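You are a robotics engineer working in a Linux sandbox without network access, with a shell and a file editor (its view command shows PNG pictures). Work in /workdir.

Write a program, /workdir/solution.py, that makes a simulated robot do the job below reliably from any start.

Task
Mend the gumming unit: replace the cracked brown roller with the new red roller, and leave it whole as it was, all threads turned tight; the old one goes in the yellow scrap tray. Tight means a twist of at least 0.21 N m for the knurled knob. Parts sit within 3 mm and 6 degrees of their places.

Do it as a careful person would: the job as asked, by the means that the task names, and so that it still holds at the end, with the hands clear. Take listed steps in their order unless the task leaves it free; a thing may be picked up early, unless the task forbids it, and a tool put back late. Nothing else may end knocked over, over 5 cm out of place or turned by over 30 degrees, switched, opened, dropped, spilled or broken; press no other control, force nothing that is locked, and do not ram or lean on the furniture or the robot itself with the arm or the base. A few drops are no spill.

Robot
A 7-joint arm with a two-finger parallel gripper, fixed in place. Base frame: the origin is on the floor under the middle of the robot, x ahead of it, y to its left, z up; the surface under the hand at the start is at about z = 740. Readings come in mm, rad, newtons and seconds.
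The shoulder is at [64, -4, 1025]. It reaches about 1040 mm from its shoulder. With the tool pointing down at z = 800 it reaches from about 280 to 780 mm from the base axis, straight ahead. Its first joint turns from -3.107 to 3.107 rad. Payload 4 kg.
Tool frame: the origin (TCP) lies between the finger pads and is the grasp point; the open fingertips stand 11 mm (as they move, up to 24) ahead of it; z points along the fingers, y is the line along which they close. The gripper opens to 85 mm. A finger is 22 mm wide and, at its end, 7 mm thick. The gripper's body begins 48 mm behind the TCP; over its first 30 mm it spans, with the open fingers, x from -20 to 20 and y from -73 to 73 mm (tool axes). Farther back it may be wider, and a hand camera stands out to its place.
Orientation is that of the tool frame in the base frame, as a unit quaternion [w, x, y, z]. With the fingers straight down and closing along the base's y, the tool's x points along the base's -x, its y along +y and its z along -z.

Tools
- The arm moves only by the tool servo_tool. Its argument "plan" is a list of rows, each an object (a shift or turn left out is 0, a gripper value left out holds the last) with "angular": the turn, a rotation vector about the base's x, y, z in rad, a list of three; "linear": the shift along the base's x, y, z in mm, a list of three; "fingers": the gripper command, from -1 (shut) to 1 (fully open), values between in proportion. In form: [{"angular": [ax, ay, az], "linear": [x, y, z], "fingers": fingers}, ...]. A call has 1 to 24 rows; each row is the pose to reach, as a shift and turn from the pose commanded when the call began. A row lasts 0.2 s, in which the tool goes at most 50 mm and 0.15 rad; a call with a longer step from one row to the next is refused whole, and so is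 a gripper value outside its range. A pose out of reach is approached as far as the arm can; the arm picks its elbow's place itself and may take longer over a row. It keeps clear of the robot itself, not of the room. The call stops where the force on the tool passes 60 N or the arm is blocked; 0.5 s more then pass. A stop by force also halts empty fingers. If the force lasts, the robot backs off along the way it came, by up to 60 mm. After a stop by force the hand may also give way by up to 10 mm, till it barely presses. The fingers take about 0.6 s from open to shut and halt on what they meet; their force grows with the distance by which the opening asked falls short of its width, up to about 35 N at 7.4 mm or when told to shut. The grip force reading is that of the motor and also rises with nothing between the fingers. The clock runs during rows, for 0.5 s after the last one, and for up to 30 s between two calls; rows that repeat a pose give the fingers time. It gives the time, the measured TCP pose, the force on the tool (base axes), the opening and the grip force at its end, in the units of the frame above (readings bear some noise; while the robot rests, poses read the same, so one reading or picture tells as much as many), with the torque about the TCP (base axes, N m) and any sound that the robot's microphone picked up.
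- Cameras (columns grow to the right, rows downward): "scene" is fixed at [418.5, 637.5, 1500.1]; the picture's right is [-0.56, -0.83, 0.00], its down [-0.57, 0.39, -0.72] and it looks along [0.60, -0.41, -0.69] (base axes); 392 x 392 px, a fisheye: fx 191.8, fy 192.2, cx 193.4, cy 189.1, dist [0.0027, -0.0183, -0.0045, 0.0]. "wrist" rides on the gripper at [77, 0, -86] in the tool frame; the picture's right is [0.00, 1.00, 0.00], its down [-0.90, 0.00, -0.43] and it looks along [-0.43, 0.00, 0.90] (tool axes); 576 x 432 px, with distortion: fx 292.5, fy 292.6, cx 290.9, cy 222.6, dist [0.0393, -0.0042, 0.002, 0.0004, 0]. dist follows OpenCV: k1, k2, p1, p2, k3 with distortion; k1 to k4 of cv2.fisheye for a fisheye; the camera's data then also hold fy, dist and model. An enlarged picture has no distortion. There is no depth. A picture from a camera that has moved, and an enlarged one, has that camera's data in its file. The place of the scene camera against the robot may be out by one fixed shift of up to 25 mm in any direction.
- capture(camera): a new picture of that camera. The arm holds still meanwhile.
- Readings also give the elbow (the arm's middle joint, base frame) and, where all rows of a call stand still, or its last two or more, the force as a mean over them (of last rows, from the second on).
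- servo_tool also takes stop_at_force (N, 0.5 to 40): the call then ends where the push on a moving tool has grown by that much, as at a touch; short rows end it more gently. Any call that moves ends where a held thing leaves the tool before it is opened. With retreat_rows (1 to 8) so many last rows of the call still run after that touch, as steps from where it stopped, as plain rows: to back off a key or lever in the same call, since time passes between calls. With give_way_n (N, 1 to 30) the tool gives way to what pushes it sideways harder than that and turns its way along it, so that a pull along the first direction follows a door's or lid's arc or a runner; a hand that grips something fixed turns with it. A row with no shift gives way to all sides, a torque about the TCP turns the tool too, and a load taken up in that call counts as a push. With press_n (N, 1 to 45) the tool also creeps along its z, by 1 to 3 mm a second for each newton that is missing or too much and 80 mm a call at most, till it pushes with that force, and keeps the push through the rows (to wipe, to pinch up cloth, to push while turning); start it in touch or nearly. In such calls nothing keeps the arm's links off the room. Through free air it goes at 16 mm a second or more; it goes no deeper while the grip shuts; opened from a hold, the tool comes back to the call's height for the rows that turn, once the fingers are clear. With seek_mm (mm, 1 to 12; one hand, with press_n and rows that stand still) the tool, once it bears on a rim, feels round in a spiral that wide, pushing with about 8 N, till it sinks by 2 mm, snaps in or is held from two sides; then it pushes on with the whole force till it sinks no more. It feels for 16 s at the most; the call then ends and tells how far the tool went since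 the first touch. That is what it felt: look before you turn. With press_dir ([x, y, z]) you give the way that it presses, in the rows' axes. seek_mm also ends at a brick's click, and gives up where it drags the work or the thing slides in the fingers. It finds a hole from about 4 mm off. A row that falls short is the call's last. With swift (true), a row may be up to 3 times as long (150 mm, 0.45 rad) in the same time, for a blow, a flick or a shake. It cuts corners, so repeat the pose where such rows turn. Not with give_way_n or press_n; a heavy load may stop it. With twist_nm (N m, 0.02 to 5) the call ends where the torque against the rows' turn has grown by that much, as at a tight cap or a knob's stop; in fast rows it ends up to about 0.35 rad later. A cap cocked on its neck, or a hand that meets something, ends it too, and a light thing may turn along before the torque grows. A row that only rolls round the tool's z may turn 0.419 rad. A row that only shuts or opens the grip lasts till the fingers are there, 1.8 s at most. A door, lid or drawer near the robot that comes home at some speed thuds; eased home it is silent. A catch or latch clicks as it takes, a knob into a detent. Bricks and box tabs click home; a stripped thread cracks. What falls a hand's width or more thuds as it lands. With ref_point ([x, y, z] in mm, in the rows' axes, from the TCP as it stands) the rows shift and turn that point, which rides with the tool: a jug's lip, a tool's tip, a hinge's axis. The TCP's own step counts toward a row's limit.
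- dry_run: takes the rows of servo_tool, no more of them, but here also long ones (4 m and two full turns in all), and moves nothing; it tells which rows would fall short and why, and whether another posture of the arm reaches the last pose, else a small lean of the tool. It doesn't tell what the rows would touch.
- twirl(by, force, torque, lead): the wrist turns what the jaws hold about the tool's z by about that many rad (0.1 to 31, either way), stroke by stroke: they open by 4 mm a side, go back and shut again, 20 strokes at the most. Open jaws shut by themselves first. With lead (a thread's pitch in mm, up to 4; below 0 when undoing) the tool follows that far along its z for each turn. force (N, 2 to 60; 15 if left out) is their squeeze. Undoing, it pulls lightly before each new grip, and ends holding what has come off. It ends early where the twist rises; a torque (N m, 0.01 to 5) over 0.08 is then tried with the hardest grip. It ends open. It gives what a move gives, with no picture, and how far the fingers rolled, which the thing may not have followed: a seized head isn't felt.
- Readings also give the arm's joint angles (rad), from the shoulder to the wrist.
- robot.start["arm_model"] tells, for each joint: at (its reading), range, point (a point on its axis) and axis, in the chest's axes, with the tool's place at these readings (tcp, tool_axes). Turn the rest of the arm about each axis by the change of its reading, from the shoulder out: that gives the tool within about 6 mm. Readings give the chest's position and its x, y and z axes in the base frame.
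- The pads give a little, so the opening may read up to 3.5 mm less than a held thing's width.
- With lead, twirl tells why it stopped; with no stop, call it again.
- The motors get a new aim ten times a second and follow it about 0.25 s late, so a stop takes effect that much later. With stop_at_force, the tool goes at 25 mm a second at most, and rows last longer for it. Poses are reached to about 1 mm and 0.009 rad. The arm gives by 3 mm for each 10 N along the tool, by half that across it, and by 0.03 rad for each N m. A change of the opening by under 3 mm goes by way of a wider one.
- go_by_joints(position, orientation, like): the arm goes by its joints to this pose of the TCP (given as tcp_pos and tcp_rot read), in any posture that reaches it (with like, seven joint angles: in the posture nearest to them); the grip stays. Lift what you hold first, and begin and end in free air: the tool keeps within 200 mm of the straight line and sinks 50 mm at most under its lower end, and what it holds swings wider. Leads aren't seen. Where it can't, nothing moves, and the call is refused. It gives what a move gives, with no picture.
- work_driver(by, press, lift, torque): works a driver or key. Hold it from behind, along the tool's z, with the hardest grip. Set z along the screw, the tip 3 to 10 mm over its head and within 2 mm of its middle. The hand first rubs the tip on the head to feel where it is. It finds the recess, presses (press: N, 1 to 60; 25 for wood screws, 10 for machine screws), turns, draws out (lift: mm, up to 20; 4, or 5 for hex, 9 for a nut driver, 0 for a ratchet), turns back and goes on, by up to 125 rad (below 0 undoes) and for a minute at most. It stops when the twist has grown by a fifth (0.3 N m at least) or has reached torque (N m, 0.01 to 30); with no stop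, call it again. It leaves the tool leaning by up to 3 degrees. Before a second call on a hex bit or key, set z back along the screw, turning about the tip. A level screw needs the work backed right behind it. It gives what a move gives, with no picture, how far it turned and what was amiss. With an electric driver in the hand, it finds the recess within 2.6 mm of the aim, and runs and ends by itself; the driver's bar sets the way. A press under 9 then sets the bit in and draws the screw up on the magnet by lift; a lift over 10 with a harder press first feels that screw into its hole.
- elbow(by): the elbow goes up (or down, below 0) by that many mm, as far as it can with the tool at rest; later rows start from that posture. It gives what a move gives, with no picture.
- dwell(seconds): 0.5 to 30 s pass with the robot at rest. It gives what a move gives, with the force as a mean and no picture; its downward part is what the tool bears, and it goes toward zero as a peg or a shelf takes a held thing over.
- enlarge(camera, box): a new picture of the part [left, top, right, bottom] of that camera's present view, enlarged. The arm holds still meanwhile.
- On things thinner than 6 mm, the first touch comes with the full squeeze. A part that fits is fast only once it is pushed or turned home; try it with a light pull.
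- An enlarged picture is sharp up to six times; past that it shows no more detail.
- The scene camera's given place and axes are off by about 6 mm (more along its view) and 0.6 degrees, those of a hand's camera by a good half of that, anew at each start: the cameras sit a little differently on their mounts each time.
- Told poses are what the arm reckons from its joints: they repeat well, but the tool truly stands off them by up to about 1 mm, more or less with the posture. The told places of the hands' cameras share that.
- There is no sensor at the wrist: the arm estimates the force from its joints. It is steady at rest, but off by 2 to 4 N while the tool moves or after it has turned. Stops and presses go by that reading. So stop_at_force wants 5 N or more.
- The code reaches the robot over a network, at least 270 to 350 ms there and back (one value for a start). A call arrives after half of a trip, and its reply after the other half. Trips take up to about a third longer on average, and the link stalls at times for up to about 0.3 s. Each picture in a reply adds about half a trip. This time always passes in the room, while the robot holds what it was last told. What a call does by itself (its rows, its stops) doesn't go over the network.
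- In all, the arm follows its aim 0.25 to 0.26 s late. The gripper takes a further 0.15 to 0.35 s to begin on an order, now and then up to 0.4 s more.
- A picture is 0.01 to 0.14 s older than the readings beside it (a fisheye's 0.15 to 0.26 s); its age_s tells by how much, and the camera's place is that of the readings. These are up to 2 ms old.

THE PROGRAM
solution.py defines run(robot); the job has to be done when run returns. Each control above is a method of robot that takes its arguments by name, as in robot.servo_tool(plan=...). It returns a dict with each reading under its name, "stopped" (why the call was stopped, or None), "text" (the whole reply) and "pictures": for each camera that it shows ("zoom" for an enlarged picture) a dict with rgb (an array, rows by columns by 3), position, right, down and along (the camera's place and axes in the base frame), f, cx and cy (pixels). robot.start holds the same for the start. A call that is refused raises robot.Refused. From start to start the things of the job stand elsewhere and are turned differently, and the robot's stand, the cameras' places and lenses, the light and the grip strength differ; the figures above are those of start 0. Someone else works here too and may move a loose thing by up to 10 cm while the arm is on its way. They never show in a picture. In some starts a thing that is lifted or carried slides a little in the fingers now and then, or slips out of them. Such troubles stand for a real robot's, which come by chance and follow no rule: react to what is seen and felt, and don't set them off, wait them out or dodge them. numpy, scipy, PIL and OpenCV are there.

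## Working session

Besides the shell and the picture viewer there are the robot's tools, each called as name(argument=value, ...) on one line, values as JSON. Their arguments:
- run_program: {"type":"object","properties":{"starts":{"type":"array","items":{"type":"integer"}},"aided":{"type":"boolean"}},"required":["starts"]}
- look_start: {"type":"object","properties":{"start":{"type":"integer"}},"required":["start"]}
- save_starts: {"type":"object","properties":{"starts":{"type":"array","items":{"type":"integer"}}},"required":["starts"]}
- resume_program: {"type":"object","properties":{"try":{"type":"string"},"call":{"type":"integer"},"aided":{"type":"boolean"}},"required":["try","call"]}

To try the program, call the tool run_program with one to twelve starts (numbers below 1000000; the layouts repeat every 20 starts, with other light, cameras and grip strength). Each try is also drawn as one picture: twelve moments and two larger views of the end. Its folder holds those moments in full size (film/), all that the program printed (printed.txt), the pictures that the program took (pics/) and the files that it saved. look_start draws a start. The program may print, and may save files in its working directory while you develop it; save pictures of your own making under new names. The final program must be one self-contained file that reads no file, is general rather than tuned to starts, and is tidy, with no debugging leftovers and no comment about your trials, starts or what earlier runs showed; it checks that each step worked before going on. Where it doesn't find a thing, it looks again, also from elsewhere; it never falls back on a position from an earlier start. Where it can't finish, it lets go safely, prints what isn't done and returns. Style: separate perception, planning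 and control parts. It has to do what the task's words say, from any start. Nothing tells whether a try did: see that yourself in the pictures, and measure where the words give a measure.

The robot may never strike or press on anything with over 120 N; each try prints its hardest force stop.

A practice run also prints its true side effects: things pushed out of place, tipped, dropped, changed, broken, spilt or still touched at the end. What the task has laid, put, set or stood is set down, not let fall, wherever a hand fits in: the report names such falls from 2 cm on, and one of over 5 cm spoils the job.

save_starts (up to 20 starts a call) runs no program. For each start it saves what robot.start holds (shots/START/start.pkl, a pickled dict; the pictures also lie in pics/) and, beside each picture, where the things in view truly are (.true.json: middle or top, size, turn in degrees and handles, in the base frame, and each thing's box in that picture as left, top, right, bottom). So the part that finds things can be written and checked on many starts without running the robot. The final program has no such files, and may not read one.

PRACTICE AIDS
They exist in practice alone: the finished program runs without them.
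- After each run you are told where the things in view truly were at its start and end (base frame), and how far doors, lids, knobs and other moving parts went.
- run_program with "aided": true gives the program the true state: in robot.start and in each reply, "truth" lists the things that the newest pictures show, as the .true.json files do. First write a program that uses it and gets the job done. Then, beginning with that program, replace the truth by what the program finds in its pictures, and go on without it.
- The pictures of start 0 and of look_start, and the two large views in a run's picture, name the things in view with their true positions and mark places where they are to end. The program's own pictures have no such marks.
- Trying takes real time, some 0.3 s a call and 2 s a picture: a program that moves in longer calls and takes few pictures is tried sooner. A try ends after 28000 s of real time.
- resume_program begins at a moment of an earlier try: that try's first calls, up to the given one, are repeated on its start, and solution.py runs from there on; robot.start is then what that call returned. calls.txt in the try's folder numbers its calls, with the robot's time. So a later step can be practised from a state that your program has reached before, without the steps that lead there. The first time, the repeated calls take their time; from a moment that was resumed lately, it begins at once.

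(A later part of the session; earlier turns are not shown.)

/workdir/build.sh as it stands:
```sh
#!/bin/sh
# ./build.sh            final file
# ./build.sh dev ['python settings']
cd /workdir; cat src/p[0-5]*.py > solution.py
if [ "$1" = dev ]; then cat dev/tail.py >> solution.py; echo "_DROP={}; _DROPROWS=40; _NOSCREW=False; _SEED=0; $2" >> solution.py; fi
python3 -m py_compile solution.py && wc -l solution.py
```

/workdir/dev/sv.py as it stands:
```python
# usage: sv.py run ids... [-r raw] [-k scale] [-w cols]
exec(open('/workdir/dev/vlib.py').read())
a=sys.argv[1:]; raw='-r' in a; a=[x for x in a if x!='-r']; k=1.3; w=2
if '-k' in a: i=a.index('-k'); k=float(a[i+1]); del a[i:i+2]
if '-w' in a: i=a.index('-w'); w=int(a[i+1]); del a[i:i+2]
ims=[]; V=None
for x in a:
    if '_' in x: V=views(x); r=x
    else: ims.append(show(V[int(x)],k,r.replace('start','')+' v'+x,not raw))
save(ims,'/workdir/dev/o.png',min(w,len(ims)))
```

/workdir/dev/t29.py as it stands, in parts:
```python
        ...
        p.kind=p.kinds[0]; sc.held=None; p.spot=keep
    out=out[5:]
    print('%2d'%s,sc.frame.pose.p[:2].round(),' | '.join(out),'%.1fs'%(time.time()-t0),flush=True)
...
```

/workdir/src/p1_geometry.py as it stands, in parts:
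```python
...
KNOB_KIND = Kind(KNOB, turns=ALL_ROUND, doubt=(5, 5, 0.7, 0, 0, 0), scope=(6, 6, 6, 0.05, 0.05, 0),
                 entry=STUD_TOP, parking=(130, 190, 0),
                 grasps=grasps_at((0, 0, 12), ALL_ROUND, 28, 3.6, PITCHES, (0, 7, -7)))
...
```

```bash
cd /workdir && sed -i 's/parking=(130, 190, 0)/parking=(200, 160, 0)/' src/p1_geometry.py && cd dev && sed -i 's/^    out=out\[5:\]/    out=out[3:]/' t29.py && python3 t29.py
```

```text
 0 [580. -40.] -180, 280,   0 | -140,-210,   0 | - | - | - | -170,290 | -160,-310 | -170,340 4.9s
 1 [680. -89.] -170, 160,   0 | -200,-150,   0 | -30,210 | -30,210 | -30,210 | -120,160 | -140,290 | -230,60 8.5s
 2 [474. 487.] -200, 150,   0 | -200,-160,   0 | -60,200 | -60,210 | -60,200 | -200,150 | -200,-160 | -230,60 4.3s
 3 [680.  10.] -200, 160,   0 | -150,-160,   0 | -50,210 | -50,210 | -50,200 | -200,160 | -130,-240 | -230,70 9.2s
 4 [580. -90.] -200, 150,   0 | -200,-160,   0 | -60,200 | -130,-260 | -60,200 | -200,150 | -200,-160 | -230,60 4.7s
 5 [ 346. -473.] -170, 160,   0 | -170,-160,   0 | -30,210 | -30,210 | -30,210 | -130,160 | -130,240 | -230,60 14.9s
 6 [580. 110.] -180, 150,   0 | -170,-160,   0 | -50,210 | -50,210 | -50,210 | -130,160 | -130,-410 | -210,60 6.0s
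 7 [528. -91.] -190, 150,   0 | -170,-160,   0 | -40,210 | -40,210 | -130,260 | -180,150 | -130,-280 | -130,190 8.8s
 9 [629.  10.] -200, 150,   0 | -180,-150,   0 | -40,210 | -40,210 | -130,260 | -200,160 | -130,-280 | -230,60 7.0s
10 [629. -39.] -200, 160,   0 | -200,-150,   0 | -150,-290 | -150,-340 | -100,340 | -200,160 | -200,-150 | -230,60 4.9s
11 [ 630. -140.] -200, 160,   0 | -150,-160,   0 | -50,210 | -50,210 | -130,260 | -200,160 | -130,240 | -230,60 10.2s
12 [ 530. -140.] -170, 150,   0 | -200,-160,   0 | -40,210 | -40,210 | -20,220 | -120,160 | -130,-240 | -110,200 11.2s
13 [544. 417.] -200, 150,   0 | -170,-150,   0 | -130,260 | -50,210 | -50,200 | -200,150 | -130,240 | -230,60 7.7s
14 [579. -39.] -200, 150,   0 | -200,-160,   0 | -60,200 | -60,210 | -60,200 | -200,150 | -200,-160 | -230,70 4.4s
15 [ 530. -140.] -190, 160,   0 | -200,-150,   0 | -50,210 | -50,210 | -130,270 | -190,160 | -150,-230 | -130,210 12.7s
16 [ 580. -141.] -190, 160,   0 | -170,-160,   0 | -50,210 | -50,210 | -50,210 | -190,160 | -130,240 | -230,70 8.9s
17 [630. -40.] -200, 150,   0 | -150,-170,   0 | -140,-330 | -150,-350 | - | -230,140 | -140,-230 | -170,350 3.3s
18 [ 630. -139.] -200, 150,   0 | -200,-160,   0 | -60,200 | -60,210 | -60,200 | -200,160 | -200,-160 | -230,70 4.5s
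19 [578. -41.] -170, 150,   0 | -170,-150,   0 | -50,210 | -50,210 | -50,210 | -130,160 | -130,240 | -230,60 7.5s
```

View /workdir/dev/o.png

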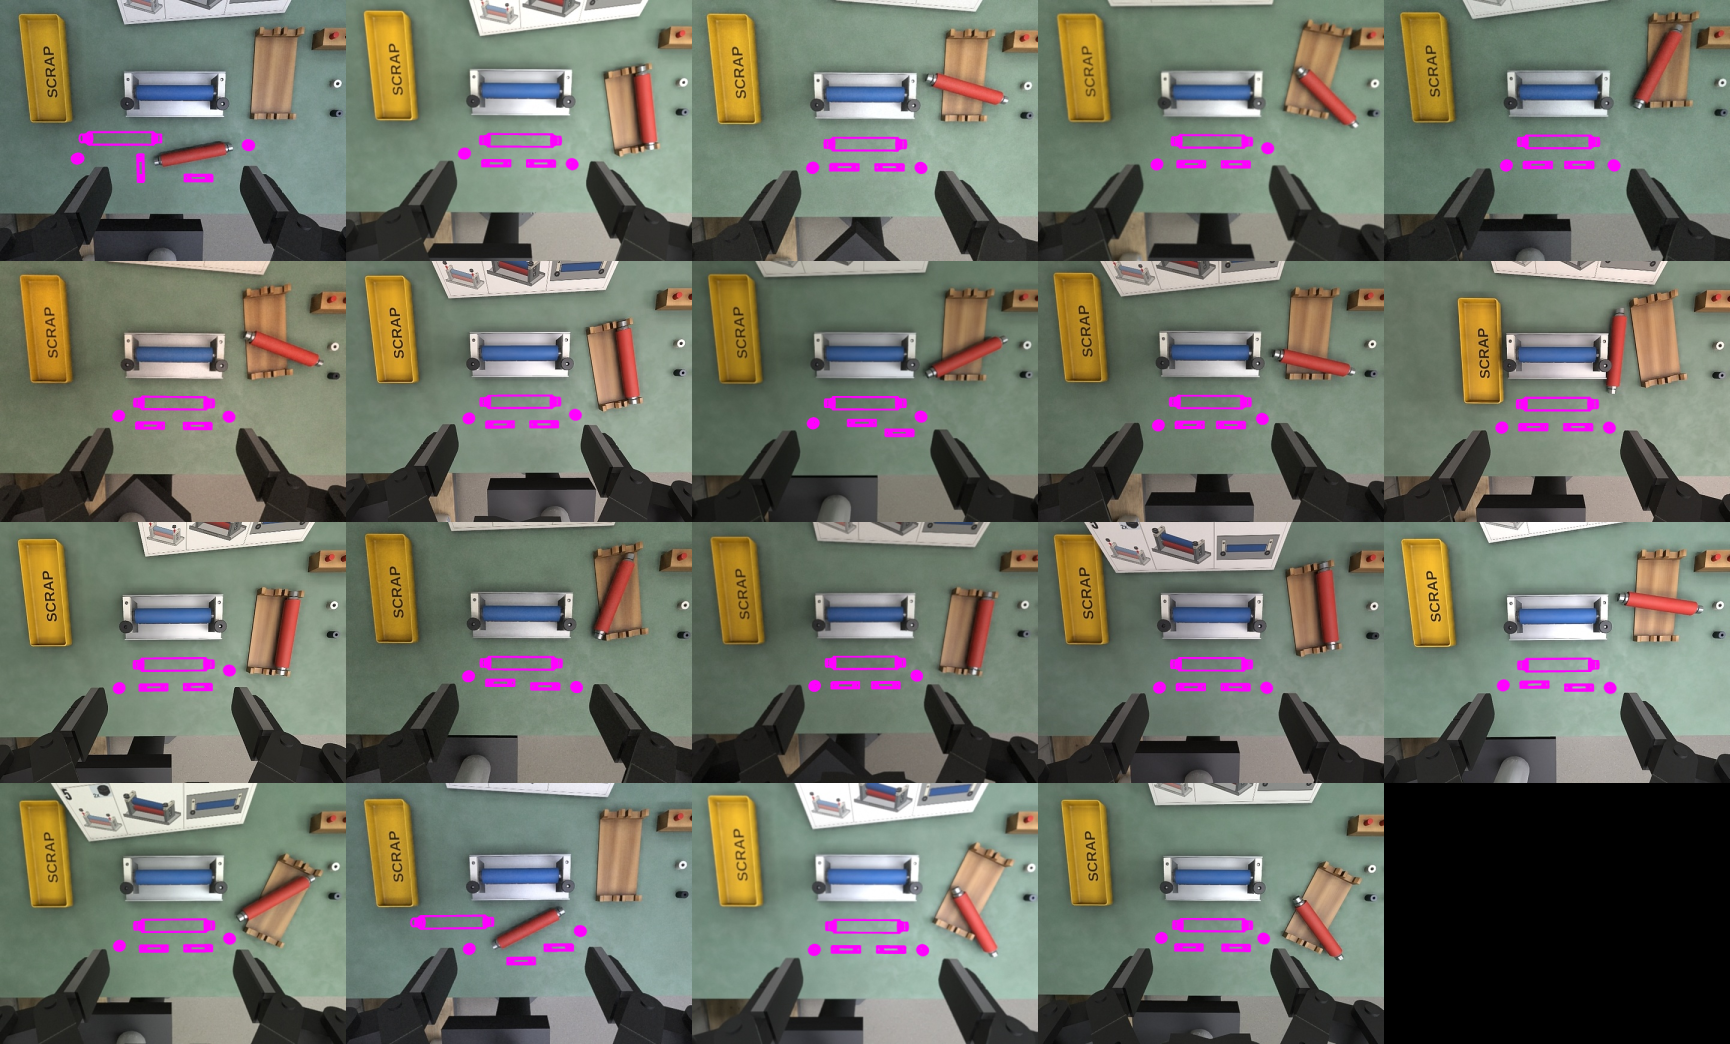

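```bash
cd /workdir && ./build.sh dev "_NDROP=8; _XS=[-108,-92,-100,-45,-114,-84,-25,-104]; _YAW=lambda x: -0.6*np.sin(-np.pi*x/130); _H=0; _RESET=True; _FINISH=True" && cat dev/exp_tail.py >> solution.py && python3 -m py_compile solution.py
```

```text
1871 solution.py
```

run_program(starts=[419,412,407], aided=true)

```text
start 419: the program ran to its end; ended at 1803 s after 768 calls; force stops 0; side effects: none; picture: runs/047_start419/film.png
truly, at the start (base frame, mm): red roller middle [443.0, -341.0, 764.0], turned -141.0 degrees; blue roller middle [580.0, -40.0, 814.0], turned -90.0 degrees; bearing keeper middle [580.0, 65.0, 833.0], turned -90.0 degrees; bearing keeper middle [580.0, -145.0, 833.0], turned -90.0 degrees; knurled knob middle [553.0, 65.0, 849.0], turned -90.0 degrees; knurled knob middle [553.0, -145.0, 849.0], turned -90.0 degrees; cracked brown roller middle [580.0, -40.0, 778.0], turned -90.0 degrees; scrap top [640.0, 300.0, 744.0], turned -90.0 degrees; roller frame middle [580.0, -40.0, 796.0], turned -90.0 degrees; yellow scrap tray middle [640.0, 300.0, 755.0], turned -90.0 degrees
truly, at the end (base frame, mm): red roller middle [579.0, -40.0, 778.0], turned -90.0 degrees; blue roller middle [580.0, -41.0, 814.0], turned -90.0 degrees; bearing keeper middle [579.0, 65.0, 833.0], turned -90.0 degrees; bearing keeper middle [579.0, -145.0, 833.0], turned -90.0 degrees; knurled knob middle [409.0, 109.0, 749.0], turned 88.0 degrees; knurled knob middle [414.0, -203.0, 749.0], turned 139.0 degrees; cracked brown roller middle [641.0, 299.0, 762.0], turned 0.0 degrees; scrap top [641.0, 300.0, 744.0], turned -90.0 degrees; roller frame middle [579.0, -40.0, 796.0], turned -90.0 degrees; yellow scrap tray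 middle [641.0, 300.0, 755.0], turned -90.0 degrees; roller leaflet middle [874.0, -92.0, 873.0], turned -89.0 degrees
[('blue roller', [-131.0, -1.0], 90), ('left keeper', [-200.0, 61.0], 90), ('right keeper', [-199.0, -71.0], 90), ('left knob', [-169.0, 149.0], 0), ('right knob', [-168.0, -161.0], 0)]
drop -108 -> [[-104.0, -2.0, 18.0]]
drop -92 -> [[-162.0, 42.0, 19.0]]
drop -100 -> [[-218.0, 11.0, 19.0]]
drop -45 -> [[-67.0, 14.0, 45.0]]
drop -114 -> [[-111.0, -2.0, 19.0]]
drop -84 -> [[-81.0, 0.0, 33.0]]
drop -25 -> [[-69.0, 15.0, 45.0]]
drop -104 -> [[-186.0, 19.0, 19.0]]
fit the blue roller: the fingers met something on the way down
The unit is mended.

start 412: the program ran to its end; ended at 1191 s after 443 calls; force stops 0; side effects: none; picture: runs/047_start412/film.png
truly, at the start (base frame, mm): red roller middle [575.0, -381.0, 764.0], turned -18.0 degrees; blue roller middle [530.0, -140.0, 814.0], turned -90.0 degrees; bearing keeper middle [530.0, -35.0, 833.0], turned -90.0 degrees; bearing keeper middle [530.0, -245.0, 833.0], turned -90.0 degrees; knurled knob middle [503.0, -35.0, 849.0], turned -90.0 degrees; knurled knob middle [503.0, -245.0, 849.0], turned -90.0 degrees; cracked brown roller middle [530.0, -140.0, 778.0], turned -90.0 degrees; scrap top [590.0, 200.0, 744.0], turned -90.0 degrees; roller frame middle [530.0, -140.0, 796.0], turned -90.0 degrees; yellow scrap tray middle [590.0, 200.0, 755.0], turned -90.0 degrees
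truly, at the end (base frame, mm): red roller middle [530.0, -140.0, 778.0], turned -90.0 degrees; blue roller middle [530.0, -140.0, 814.0], turned -90.0 degrees; bearing keeper middle [325.0, -57.0, 747.0], turned -28.0 degrees; bearing keeper middle [402.0, 50.0, 747.0], turned 180.0 degrees; knurled knob middle [342.0, 21.0, 749.0], turned 90.0 degrees; knurled knob middle [332.0, -299.0, 749.0], turned 144.0 degrees; cracked brown roller middle [592.0, 200.0, 762.0], turned 0.0 degrees; scrap top [591.0, 201.0, 744.0], turned -90.0 degrees; roller frame middle [530.0, -140.0, 796.0], turned -90.0 degrees; roller cradle middle [588.0, -403.0, 755.0], turned 10.0 degrees
[('blue roller', [-129.0, -0.0], 90), ('left keeper', [-189.0, 71.0], 90), ('right keeper', [-199.0, -71.0], -90), ('left knob', [-189.0, 161.0], 0), ('right knob', [-199.0, -160.0], 0)]
drop -108 -> [[-111.0, -1.0, 18.0]]
drop -92 -> [[-191.0, 51.0, 18.0]]
home blue roller: the fingers met something on the way down
home left keeper: something lies in its way
home left keeper: something lies in its way
home left keeper: something lies in its way
home left keeper: something lies in its way
home left keeper: something lies in its way
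home left keeper: something lies in its way
NOT RECOVERED
fit the right keeper: there is no room for the hand
fit the right keeper: there is no room for the hand
fit the right keeper: there is no room for the hand
fit the right keeper: there is no room for the hand
fit the right keeper: there is no room for the hand
fit the right keeper: there is no room for the hand
fit the right keeper: there is no room for the hand
fit the right keeper: there is no room for the hand
fit the right keeper: there is no room for the hand
fit the right keeper: there is no room for the hand
Not done: fit the right keeper; fit the left keeper

start 407: the program ran to its end; ended at 1746 s after 712 calls; force stops 0; side effects: none; picture: runs/047_start407/film.png
truly, at the start (base frame, mm): red roller middle [526.0, -358.0, 764.0], turned -65.0 degrees; blue roller middle [530.0, -90.0, 814.0], turned -90.0 degrees; bearing keeper middle [530.0, 15.0, 833.0], turned -90.0 degrees; bearing keeper middle [530.0, -195.0, 833.0], turned -90.0 degrees; knurled knob middle [503.0, 15.0, 849.0], turned -90.0 degrees; knurled knob middle [503.0, -195.0, 849.0], turned -90.0 degrees; cracked brown roller middle [530.0, -90.0, 778.0], turned -90.0 degrees; scrap top [590.0, 250.0, 744.0], turned -90.0 degrees
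truly, at the end (base frame, mm): red roller middle [530.0, -90.0, 778.0], turned -90.0 degrees; blue roller middle [530.0, -90.0, 814.0], turned -90.0 degrees; bearing keeper middle [530.0, 15.0, 833.0], turned -90.0 degrees; bearing keeper middle [530.0, -195.0, 833.0], turned 90.0 degrees; knurled knob middle [320.0, 82.0, 749.0], turned 51.0 degrees; knurled knob middle [361.0, -250.0, 749.0], turned 144.0 degrees; cracked brown roller middle [590.0, 251.0, 762.0], turned 0.0 degrees; scrap top [590.0, 250.0, 744.0], turned -90.0 degrees; roller frame middle [530.0, -90.0, 796.0], turned -90.0 degrees; roller leaflet middle [834.0, -33.0, 873.0], turned -88.0 degrees; yellow scrap tray middle [590.0, 250.0, 755.0], turned -90.0 degrees
take off the left knob: it slipped out of the fingers
put the brown roller in the scrap tray: it slipped out of the fingers
[('blue roller', [-129.0, 0.0], 90), ('left keeper', [-130.0, 191.0], 90), ('right keeper', [-220.0, -90.0], 90), ('left knob', [-186.0, 153.0], 0), ('right knob', [-169.0, -160.0], 0)]
  nat it slipped out of the fingers
drop -108 -> [[-102.0, -4.0, 18.0]]
drop -92 -> [[-233.0, 69.0, 18.0]]
drop -100 -> [[-263.0, 22.0, 18.0]]
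drop -45 -> [[-75.0, 15.0, 44.0]]
drop -114 -> [[-114.0, -8.0, 18.0]]
  nat it slipped out of the fingers
drop -84 -> [[-101.0, 1.0, 18.0]]
drop -25 -> [[-29.0, 2.0, 60.0]]
drop -104 -> [[-216.0, 34.0, 18.0]]
The unit is mended.
```

```bash
cd /workdir && awk '/DROP -92/{f=1} f' runs/047_start412/log.txt | grep -v "sup 0.[0-6]" | grep -v "> servo" | cut -c1-220 | head -110
```

```text
 871.4 DROP -92 {'blue1': [-191.0, 51.0, 18.0], 'bear2': [-205.0, 83.0, 7.0], 'bear3': [-248.0, -70.0, 7.0], 'knur4': [-189.0, 161.0, 9.0], 'knur5': [-199.0, -159.0, 9.0]}
 871.4 ATTEMPT home blue roller
 871.4 STATE 257
 871.4 RECOVER
 871.4 STATE 257
 871.4 SEARCH frame
 875.7   fit v61 FRAME up1 sup 0.91 at [ 530.69 -140.05  740.05] yaw -0.003 d [-0.21  0.04  0.18] r[ 0.  0. -2.] 
 875.7 SEARCH blue roller
 878.8   fit v62 ROLLER up1 sup 0.80 at [341.02 -88.88 757.34] yaw 1.094 d [-0.41  1.27 -4.74] r[0. 0. 2.] 
 878.8   fit v62 ROLLER up1 sup 0.73 at [ 350.87 -106.27  801.58] yaw 1.092 d [-11.66   2.11 -14.5 ] r[0. 0. 1.] 
 878.8 INSPECT blue roller
 888.2   fit v63 ROLLER up1 sup 0.83 at [340.66 -88.66 757.62] yaw 1.092 d [ 0.04  0.42 -3.45] r[ 0. -6. -2.] 
 888.2   fit v63 ROLLER up1 sup 0.82 at [340.67 -88.65 757.64] yaw 1.092 d [-0.06  0.99 -4.02] r[ -0. -25.  -3.] 
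 888.2 INSPECTED True blue roller kind 0  (array([340.66, -88.66, 758.08]), 63, np.float64(0.0)) true ([340.0, -89.0, 758.0], -117.0, 10) v63
 888.2 TAKE blue roller
 892.1   fit v65 ROLLER up1 sup 0.85 at [340.98 -89.56 757.8 ] yaw 1.092 d [-0.65 -0.7  -0.28] r[0. 0. 0.] 
 895.6   fit v66 ROLLER up1 sup 0.78 at [340.55 -89.42 757.21] yaw 1.092 d [-0.08  0.45 -0.59] r[ 0.  0. -1.] 
 895.6 LIFT blue roller
 901.1 TROUBLE in lift the fingers met something on the way down
 901.1 TROUBLE in take the fingers met something on the way down
 901.1 RECOVER
 901.1 STATE 273
 904.6 TAKE blue roller
 918.7   fit v68 ROLLER up1 sup 0.85 at [340.7  -89.25 758.03] yaw 1.092 d [ 0.22 -0.05  0.82] r[0. 0. 0.] 
 922.2   fit v69 ROLLER up1 sup 0.71 at [340.8  -89.08 758.11] yaw 1.093 d [ 0.2  -0.01  0.08] r[0. 0. 1.] 
 922.2 LIFT blue roller
 931.7 ALIGN blue roller
 935.4   fit v70 ROLLER up1 sup 0.78 at [ 402.02 -175.84  904.42] yaw 1.568 d [-0.71  0.2   0.59] r[ 0.  1. -1.] 
 935.4 GRIP [-0.71  0.2   0.59] r[ 0.  1. -1.] aim-pose [-0.06  0.13  0.19] r[2. 3. 1.]
 935.4 LOWER
 944.2 GAP 0.18 blue roller
 950.1   fit v71 ROLLER up1 sup 0.87 at [ 403.21 -140.56  757.85] yaw 1.567 d [-1.   -1.01  0.34] r[0. 0. 2.] 
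 950.1 ATTEMPT home left keeper
 950.1 STATE 300
 954.1 SEARCH frame
 956.5   fit v73 FRAME up1 sup 0.92 at [ 530.66 -140.48  739.98] yaw -0.004 d [-0.03 -0.43 -0.08] r[ 0.  0. -1.] 
 956.5 SEARCH left keeper
 959.1   fit v74 KEEPER up1 sup 0.83 at [326.1  -57.57 740.64] yaw 1.083 d [-0.94 -1.1   0.56] r[ 0.  0. 33.] 
 959.1   fit v74 KEEPER up1 sup 0.96 at [ 285.16 -209.73  741.4 ] yaw 2.019 d [1.26 1.57 1.32] r[0. 0. 9.] 
 959.1 INSPECT left keeper
 973.4   fit v75 KEEPER up1 sup 0.89 at [ 283.6  -210.23  740.4 ] yaw 2.019 d [ 0.22  1.61 -2.68] r[ 2. -0. -0.] 
 973.4 INSPECTED True left keeper kind 0  (array([ 283.6 , -210.23,  740.08]), 116, np.float64(0.0)) true ([283.0, -210.0, 747.0], -154.0, 0) v75
 973.4 TAKE left keeper
 976.8   fit v77 KEEPER up1 sup 0.88 at [ 283.51 -210.11  740.18] yaw 2.019 d [0.15 0.04 0.11] r[0. 0. 0.] 
 980.1   fit v78 KEEPER up1 sup 0.90 at [ 283.78 -209.98  740.25] yaw 2.019 d [ 0.   -0.31  0.07] r[0. 0. 0.] 
 980.1 LIFT left keeper
 989.2 ALIGN left keeper
 991.3   fit v79 KEEPER up1 sup 0.88 at [341.98 -68.78 904.9 ] yaw 1.576 d [-0.77  0.24  0.44] r[0. 0. 1.] 
 991.3 GRIP [-0.77  0.24  0.44] r[0. 0. 1.] aim-pose [ 0.    0.   -0.07] r[ 0. -2. -2.]
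 991.3 LOWER
 999.0 GAP 13.59 left keeper
 999.0 RECOVER
 999.0 STATE 326
1000.7 ALIGN left keeper
1002.1   fit v80 KEEPER up1 sup 0.90 at [342.61 -70.4  904.96] yaw 1.576 d [0.03 0.01 0.03] r[-0. -2.  0.] 
1002.1 GRIP [-0.74  0.25  0.47] r[-0. -2.  1.] aim-pose [ 0.23 -0.3   0.13] r[-2.  4. -1.]
1002.1 LOWER
1011.3 GAP 13.36 left keeper
1011.3 RECOVER
1011.3 STATE 334
1013.0 ALIGN left keeper
1014.4   fit v81 KEEPER up1 sup 0.90 at [342.66 -70.12 904.98] yaw 1.575 d [ 0.4  -0.02 -0.15] r[ -0. -18.   1.] 
1014.4 GRIP [-0.35  0.23  0.31] r[ -0. -21.   2.] aim-pose [-0.16  0.04  0.27] r[-2.  2.  1.]
1014.4 LOWER
1024.8 GAP 13.71 left keeper
1024.8 RECOVER
1024.8 STATE 343
1026.4 ALIGN left keeper
1027.8   fit v82 KEEPER up1 sup 0.89 at [342.34 -69.8  904.72] yaw 1.576 d [ 0.04  0.01 -0.04] r[-0. -1. -0.] 
1027.8 GRIP [-0.32  0.23  0.26] r[ -0. -22.   2.] aim-pose [ 0.03 -0.11  0.4 ] r[ 1. -2. -1.]
1027.8 LOWER
1038.2 GAP 13.66 left keeper
1038.2 RECOVER
1038.2 STATE 352
1039.8 ALIGN left keeper
1041.3   fit v83 KEEPER up1 sup 0.87 at [342.4  -69.62 905.  ] yaw 1.572 d [ 0.04 -0.   -0.01] r[-0. -3. -0.] 
1041.3 GRIP [-0.28  0.23  0.25] r[ -0. -25.   1.] aim-pose [-0.07  0.03  0.13] r[-0.  0.  3.]
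1041.3 LOWER
1051.7 GAP 13.47 left keeper
1051.7 RECOVER
1051.7 STATE 361
1053.3 ALIGN left keeper
1054.7   fit v84 KEEPER up1 sup 0.88 at [342.42 -69.07 905.11] yaw 1.573 d [ 0.05  0.   -0.02] r[ 0. -3. -0.] 
1054.7 GRIP [-0.23  0.24  0.23] r[ -0. -28.   1.] aim-pose [-0.31  0.09 -0.07] r[-0.  0.  3.]
1054.7 LOWER
1065.1 GAP 13.59 left keeper
1065.1 ATTEMPT fit the blue roller
1065.1 STATE 370
1065.1 LAY_DOWN
1065.1 ALIGN left keeper
1068.7   fit v85 KEEPER up1 sup 0.89 at [402.62  49.99 905.25] yaw 1.575 d [ 0.02 -0.03  0.04] r[-0. -4. -0.] 
1068.7 GRIP [-0.21  0.21  0.27] r[ -0. -31.   1.] aim-pose [-0.16 -0.03 -0.07] r[-1.  1. -3.]
1068.7 LOWER
1077.5 GAP 0.10 left keeper
1083.2   fit v86 KEEPER up1 sup 0.88 at [402.35  49.9  739.91] yaw 1.566 d [-0.4  -0.95 -0.07] r[0. 0. 2.] 
1083.2 TAKE blue roller
1086.1   fit v87 ROLLER up1 sup 0.84 at [ 403.17 -140.37  757.74] yaw 1.567 d [ 0.19  0.04 -0.11] r[ 0.  0. -0.] 
1089.6   fit v88 ROLLER up1 sup 0.79 at [ 403.4  -140.39  757.45] yaw 1.567 d [-0.03 -0.23 -0.29] r[ 0.  0. -0.] 
1089.6 LIFT blue roller
1098.9 INSERT blue roller
1098.9 ALIGN blue roller frame
1102.9   fit v89 ROLLER up1 sup 0.84 at [ 531.32 -141.    905.43] yaw 1.566 d [ 0.01  0.19 -0.47] r[ 0. -3. -1.] 
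1102.9   fit v89 FRAME up1 sup 0.89 at [ 530.3  -140.19  739.97] yaw -0.002 d [-0.36  0.29 -0.01] r[0. 0. 1.] 
1102.9 GRIP [ 0.01  0.19 -0.47] r[ 0. -3. -1.] aim-pose [-0.42 -0.23  0.22] r[-2.  3.  1.]
1102.9 LOWER
1112.3 GAP -0.56 blue roller
1115.1 CHECK_SEATED blue roller
1118.0   fit v90 FRAME up1 sup 0.86 at [ 530.47 -140.07  740.08] yaw -0.003 d [0.18 0.12 0.12] r[ 0.  0. -0.] 
1118.0   fit v90 ROLLER up1 sup 0.83 at [ 530.48 -140.3   813.72] yaw 1.568 d [-0.23 -0.01 -0.36] r[0. 0. 0.] 
1118.0 SEATED blue roller [ 0.01 -0.23 -0.36]
```

```bash
cd /workdir && awk '/ATTEMPT fit the right keeper/{f=1} f' runs/047_start412/log.txt | grep -v "sup 0.[0-6]" | cut -c1-200 | head -60; python3 dev/sv.py 047_start412 62 74 91 92
```

```text
1118.0 ATTEMPT fit the right keeper
1118.0 STATE 402
1118.0 TAKE right keeper
1121.2   > servo   7 [-199.2  -70.2    0. ] [ 0.3 -0.   0. ]  -> [330.9, -210.5, 904.7] F [1.4, -0.6, -1.8] Mz -0.17 w 30.2 j3/7 1.567 0.042 
1121.2 SEARCH frame
1125.4   > servo   14 [151.2  85.2 130.2] [-0.26 -0.19  1.27]  -> [481.9, -125.3, 1035.5] F [-1.4, -0.9, -3.1] Mz 0.01 w 85.0 j3/7 1.557 0.593 
1125.4   fit v92 FRAME up1 sup 0.92 at [ 530.43 -140.27  740.04] yaw -0.003 d [-0.05 -0.19 -0.04] r[0. 0. 0.] 
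1125.4 SEARCH right keeper
1128.4   > servo   6 [-133.   -99.6   -0.1] [ 0.   -0.   -0.37]  -> [348.9, -224.8, 1035.3] F [-1.8, 2.0, -3.3] Mz -0.14 w 85.0 j3/7 2.012 0.581 
1128.4   fit v93 KEEPER up1 sup 0.74 at [ 478.99 -402.04  742.14] yaw -1.346 d [-0.53  1.26  2.06] r[ 0.  0. 50.] 
1128.4 INSPECT right keeper
1138.4   > servo   14 [228.6  13.1  24.9] [0.01 0.32 1.27]  -> [577.6, -212.4, 1059.6] F [-2.3, 0.0, -1.3] Mz -0.15 w 85.0 j3/7 0.911 1.337 
1143.3   > servo   18 [-47.5 -91.    0.2] [-0.   0.  -2.2]  -> [529.9, -302.9, 1059.7] F [-0.8, 1.5, -1.9] Mz -0.15 w 85.0 j3/7 1.34 -0.517 
1143.3 INSPECTED True right keeper kind 0  (array([ 529.73, -245.14,  810.66]), 0, np.float64(0.0)) true ([325.0, -57.0, 747.0], -28.0, 0) v94
1143.3 SET_RIGHT right keeper
1143.3 SURVEY
1148.5   > servo   16 [-85. 163.  95.] [-0.24 -0.24  1.56]  -> [445.4, -140.5, 1155.0] F [-1.6, 1.9, -2.5] Mz -0.23 w 85.0 j3/7 1.492 0.478 
1148.5   fit v96 FRAME up1 sup 0.87 at [ 530.79 -140.28  740.22] yaw -0.003 d [ 0.36 -0.02  0.17] r[ 0.  0. -0.] 
1148.5 MAKE_ROOM right keeper
1148.5 TROUBLE in make_room there is no room for the hand
1148.5 TROUBLE in set_right there is no room for the hand
1148.5 TROUBLE in take there is no room for the hand
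1148.5 RECOVER
1148.5 STATE 414
1150.9   > servo   2 [0. 0. 0.] [0. 0. 0.]  -> [445.4, -140.4, 1155.0] F [-1.7, 1.6, -2.5] Mz -0.21 w 85.0 j3/7 1.492 0.478 
1150.9 TAKE right keeper
1150.9 SET_RIGHT right keeper
1150.9 SURVEY
1152.6   > servo   3 [-0.1  0.2 -0. ] [-0.  0. -0.]  -> [445.4, -140.4, 1155.0] F [-1.7, 1.8, -2.3] Mz -0.22 w 85.0 j3/7 1.492 0.478 
1152.6   fit v97 FRAME up1 sup 0.86 at [ 530.74 -140.27  740.24] yaw -0.003 d [ 0.31 -0.01  0.2 ] r[ 0.  0. -0.] 
1152.6 MAKE_ROOM right keeper
1152.6 TROUBLE in make_room there is no room for the hand
1152.6 TROUBLE in set_right there is no room for the hand
1152.6 TROUBLE in take there is no room for the hand
1152.6 RECOVER
1152.6 STATE 417
1155.3   > servo   2 [0. 0. 0.] [0. 0. 0.]  -> [445.4, -140.4, 1155.0] F [-2.0, 1.9, -2.3] Mz -0.21 w 85.0 j3/7 1.492 0.478 
1155.3 TAKE right keeper
1155.3 SET_RIGHT right keeper
1155.3 SURVEY
1157.0   > servo   3 [-0.1  0.1 -0. ] [-0.  0. -0.]  -> [445.4, -140.5, 1155.0] F [-1.7, 2.0, -2.4] Mz -0.13 w 85.0 j3/7 1.492 0.478 
1157.0   fit v98 FRAME up1 sup 0.86 at [ 530.76 -140.26  740.17] yaw -0.003 d [0.33 0.   0.12] r[ 0.  0. -0.] 
1157.0 MAKE_ROOM right keeper
1157.0 TROUBLE in make_room there is no room for the hand
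1157.0 TROUBLE in set_right there is no room for the hand
1157.0 TROUBLE in take there is no room for the hand
1157.0 RECOVER
1157.0 STATE 420
1159.6   > servo   2 [0. 0. 0.] [0. 0. 0.]  -> [445.4, -140.4, 1155.0] F [-1.8, 1.9, -2.2] Mz -0.18 w 85.0 j3/7 1.492 0.478 
1159.6 TAKE right keeper
1159.6 SET_RIGHT right keeper
1159.6 SURVEY
1161.3   > servo   3 [-0.1  0.2 -0. ] [-0.  0. -0.]  -> [445.6, -139.6, 1154.7] F [-0.4, 1.0, -2.1] Mz -0.2 w 85.0 j3/7 1.484 0.468 
1161.3   fit v99 FRAME up1 sup 0.85 at [ 530.64 -140.04  740.45] yaw -0.002 d [0.21 0.23 0.41] r[0. 0. 0.] 
1161.3 MAKE_ROOM right keeper
1161.3 TROUBLE in make_room there is no room for the hand
1161.3 TROUBLE in set_right there is no room for the hand
1161.3 TROUBLE in take there is no room for the hand
1161.3 RECOVER
1161.3 STATE 423
```

View /workdir/dev/o.png

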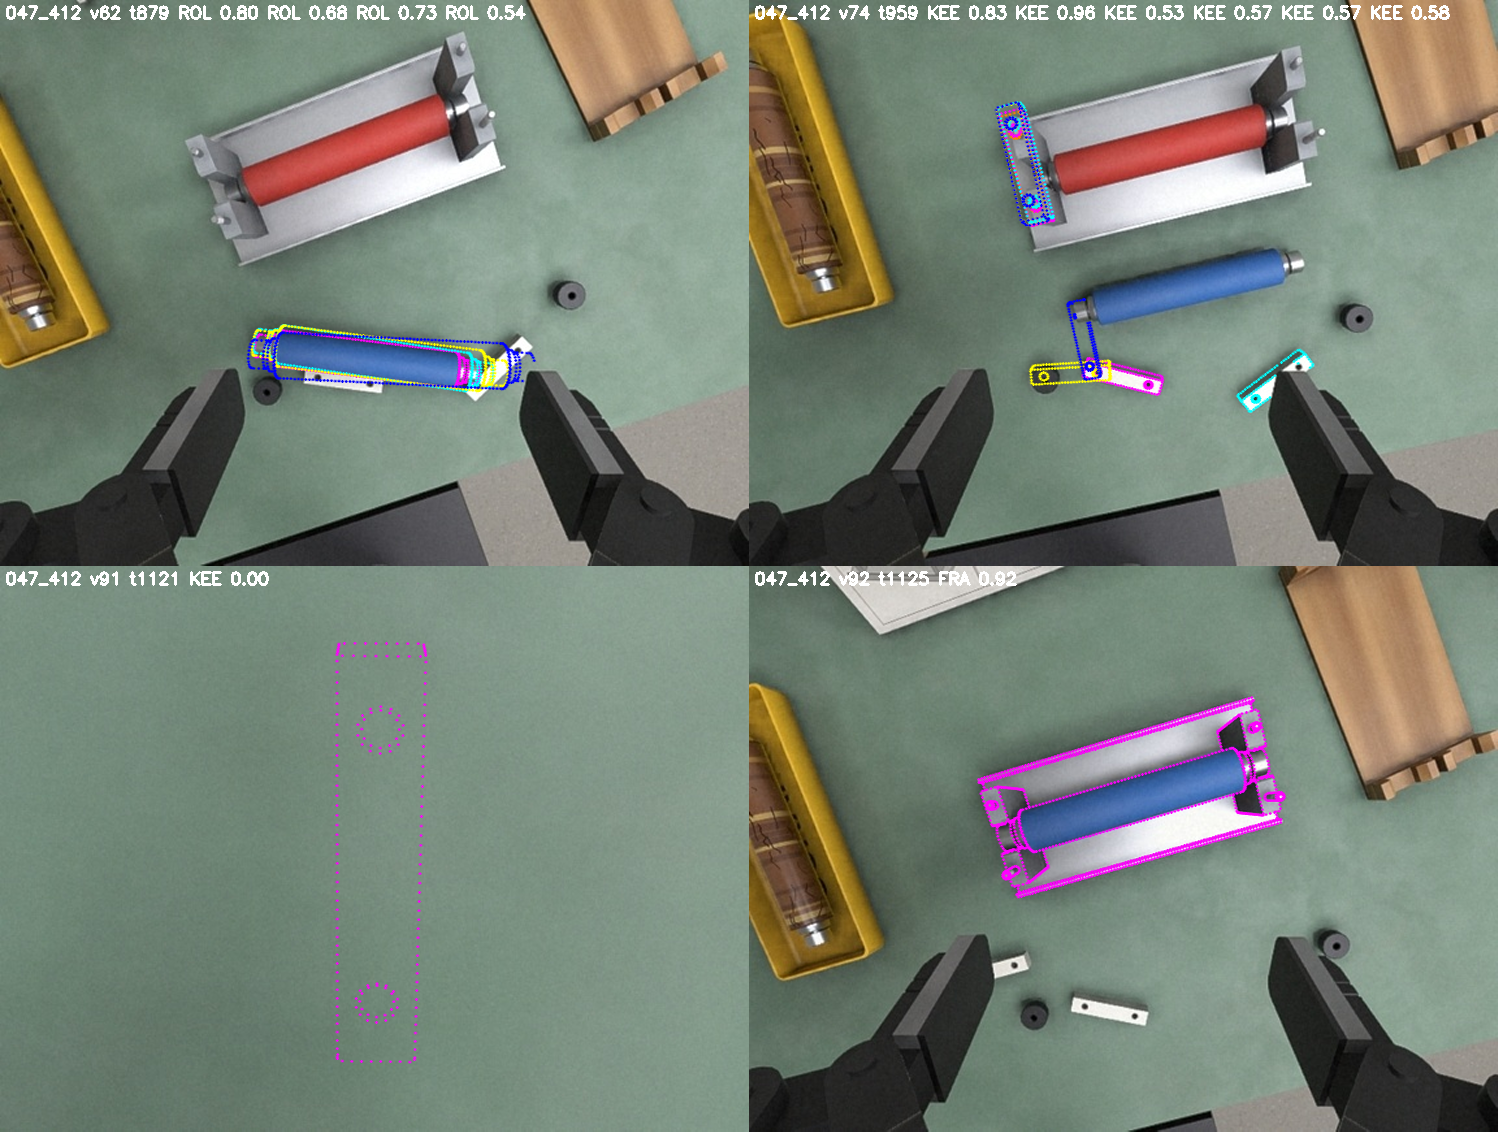

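```bash
cd /workdir && grep "fit v9[34]" runs/047_start412/log.txt | cut -c1-130 | tail -22; grep -n "SUPPORT *=\|SUPPORT, " src/p2_perception.py | head; sed -n '/^def measure(/,/^def measure_grip/p;/^def first_guesses/,/^def sightings/p' src/p2_perception.py
```

```text
1128.4   fit v93 KEEPER up1 sup 0.74 at [ 478.99 -402.04  742.14] yaw -1.346 d [-0.53  1.26  2.06] r[ 0.  0. 50.] 
1128.4   fit v93 KEEPER up1 sup 0.60 at [ 480.57 -410.32  741.62] yaw -1.424 d [-3.05 -0.24  1.54] r[  0.   0. -28.] 
1128.4   fit v93 KEEPER up1 sup 0.51 at [ 482.53 -424.03  738.6 ] yaw -1.397 d [-0.15 -2.32 -1.48] r[ 0.  0. -0.] 
1128.4   fit v93 KEEPER up1 sup 0.68 at [ 530.7  -245.39  822.51] yaw -0.003 d [ 0.54 -0.13 -3.54] r[  0. 104.   0.] 
1128.4   fit v93 KEEPER up1 sup 0.57 at [ 531.14 -245.27  826.59] yaw -0.003 d [ 0.98  0.   -6.46] r[   0. -233.   -0.] 
1128.4   fit v93 KEEPER up1 sup 0.51 at [ 532.14 -245.32  837.23] yaw -0.003 d [ 1.97 -0.05 -2.82] r[-0. 32. -0.] 
1128.4   fit v93 KEEPER up1 sup 0.49 at [ 529.75 -245.31  841.4 ] yaw -0.003 d [-0.41 -0.04 -5.65] r[ 0. 63. -0.] 
1128.4   fit v93 KEEPER up1 sup 0.44 at [ 528.86 -245.2   855.52] yaw -0.003 d [-1.3   0.06  1.48] r[  -0. -123.    0.] 
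1143.3   fit v94 KEEPER up1 sup 0.63 at [ 529.73 -245.14  810.66] yaw -0.003 d [ -0.97   0.25 -11.85] r[-25.  -0.  -1.] 
1143.3   fit v94 KEEPER up-0 sup 0.54 at [ 530.59 -245.09  811.63] yaw 1.554 d [  0.3    0.11 -10.88] r[-30.   6. -14.] 
10:FAIR_SUPPORT, GOOD_SUPPORT = 0.48, 0.62
def measure(views, scene, thing, guess, spread, kind=None, least=FAIR_SUPPORT):
    """The fit of a thing near the guess, or None where the pictures do not bear it out."""
    model, screens = [kind.at(Pose())] if kind else scene.model(thing), scene.screens(thing, views[0])
    fit = fit_edges(views, model, guess, spread, screens)
    body = placed(model, fit.pose)[0]
    coloured = thing not in scene.parts or max(colour_share(view, body, thing.colour, screens) for view in views) > 0.4
    return fit if fit.support >= least and coloured else None


def measure_grip(view, scene):
def first_guesses(view, scene, thing):
    """Rough poses of a thing in a wide view, each with how far off it may be."""
    kind, guesses = thing.kinds[0], []
    if kind is TRAY_KIND:
        for patch in TopView(view, scene.bench + 22).patches(thing.colour, *kind.patch):
            guesses.append((patch.at_height(scene.bench), (14, 14, 3, 0, 0, 0.05)))
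    elif kind is ROLLER_KIND:
        for patch in roller_patches(view, scene, thing):
            guesses += [(view.along_sight(patch, scene.bench + z), (20, 12, 10, 0, 0, 0.06)) for z in (22, 48, 76, 106)]
        if thing is scene.old:
            places = [Pose((0, y, TRAY_FLOOR + kind.rest)) for y in (-22, 0, 22)]
            guesses += [(scene.tray.pose @ place, (20, 14, 3, 0, 0, 0.1)) for place in places]
    else:
        middle = Pose.level(view.level_point(scene.bench, -0.15), thing.pose.yaw)
        model = scene.model(thing) if thing is scene.frame else [kind.at(Pose())]
        twins = [scene.pose_of(part).p for part in scene.parts if part.kinds == thing.kinds and part is not thing]
        poses = scan_edges(view, model, middle, 180, kind.swing)
        if kind is KNOB_KIND:
            poses += scan_edges(view, model, scene.frame.pose @ thing.seat.shifted((-STUD_X, 0, 0)), 40, 0)[:1]
        for pose in poses:
            if all(np.linalg.norm(pose.p - twin) > 12 for twin in twins):
                guesses.append((pose, (4, 4, 2, 0, 0, 0.06 * (kind.swing > 0))))
    if thing.seat and kind is not ROLLER_KIND:
        for height in np.arange(0, kind.entry - thing.seat.p[2] + 4, 7):
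            guesses.append(((scene.frame.pose @ thing.seat).raised(height), (2, 2, 4, 0, 0.1, 0)))
    return guesses


def sightings(view, scene, thing):
```

```bash
cd /workdir && ls && ls src dev | head -150 && wc -l src/* && cat build.sh
```

```text
__pycache__
build.sh
dev
o.png
pics
runs
shots
solution.py
src
start0
tab.py
dev:
base.py
c1.py
cams.pkl
e1.py
e10.py
e2.py
e3.py
e4.py
e5.py
e6.py
e7.py
e8.py
e9.py
ed.py
exp_tail.py
final_v1.py
lib.py
mos.py
o.png
o1.png
ov1.py
probe.py
probe2.py
res.py
shapes.py
src_v1
src_v2
src_v3
src_v4
src_v5
src_v5b
sv.py
t1.py
t10.py
t11.py
t12.py
t13.py
t14.py
t15.py
t16.py
t17.py
t18.py
t19.py
t2.py
t20.py
t21.py
t22.py
t23.py
t24.py
t25.py
t26.py
t27.py
t28.py
t29.py
t29old.py
t3.py
t4.py
t5.py
t6.py
t7.py
t8.py
t9.py
tail.py
twist_tail.py
vlib.py

src:
p0_head.py
p1_geometry.py
p2_perception.py
p3_planning.py
p4_control.py
p5_job.py
   17 src/p0_head.py
  420 src/p1_geometry.py
  414 src/p2_perception.py
  228 src/p3_planning.py
  313 src/p4_control.py
  384 src/p5_job.py
 1776 total
#!/bin/sh
# ./build.sh            final file
# ./build.sh dev ['python settings']
cd /workdir; cat src/p[0-5]*.py > solution.py
if [ "$1" = dev ]; then cat dev/tail.py >> solution.py; echo "_DROP={}; _DROPROWS=40; _NOSCREW=False; _SEED=0; $2" >> solution.py; fi
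python3 -m py_compile solution.py && wc -l solution.py
```

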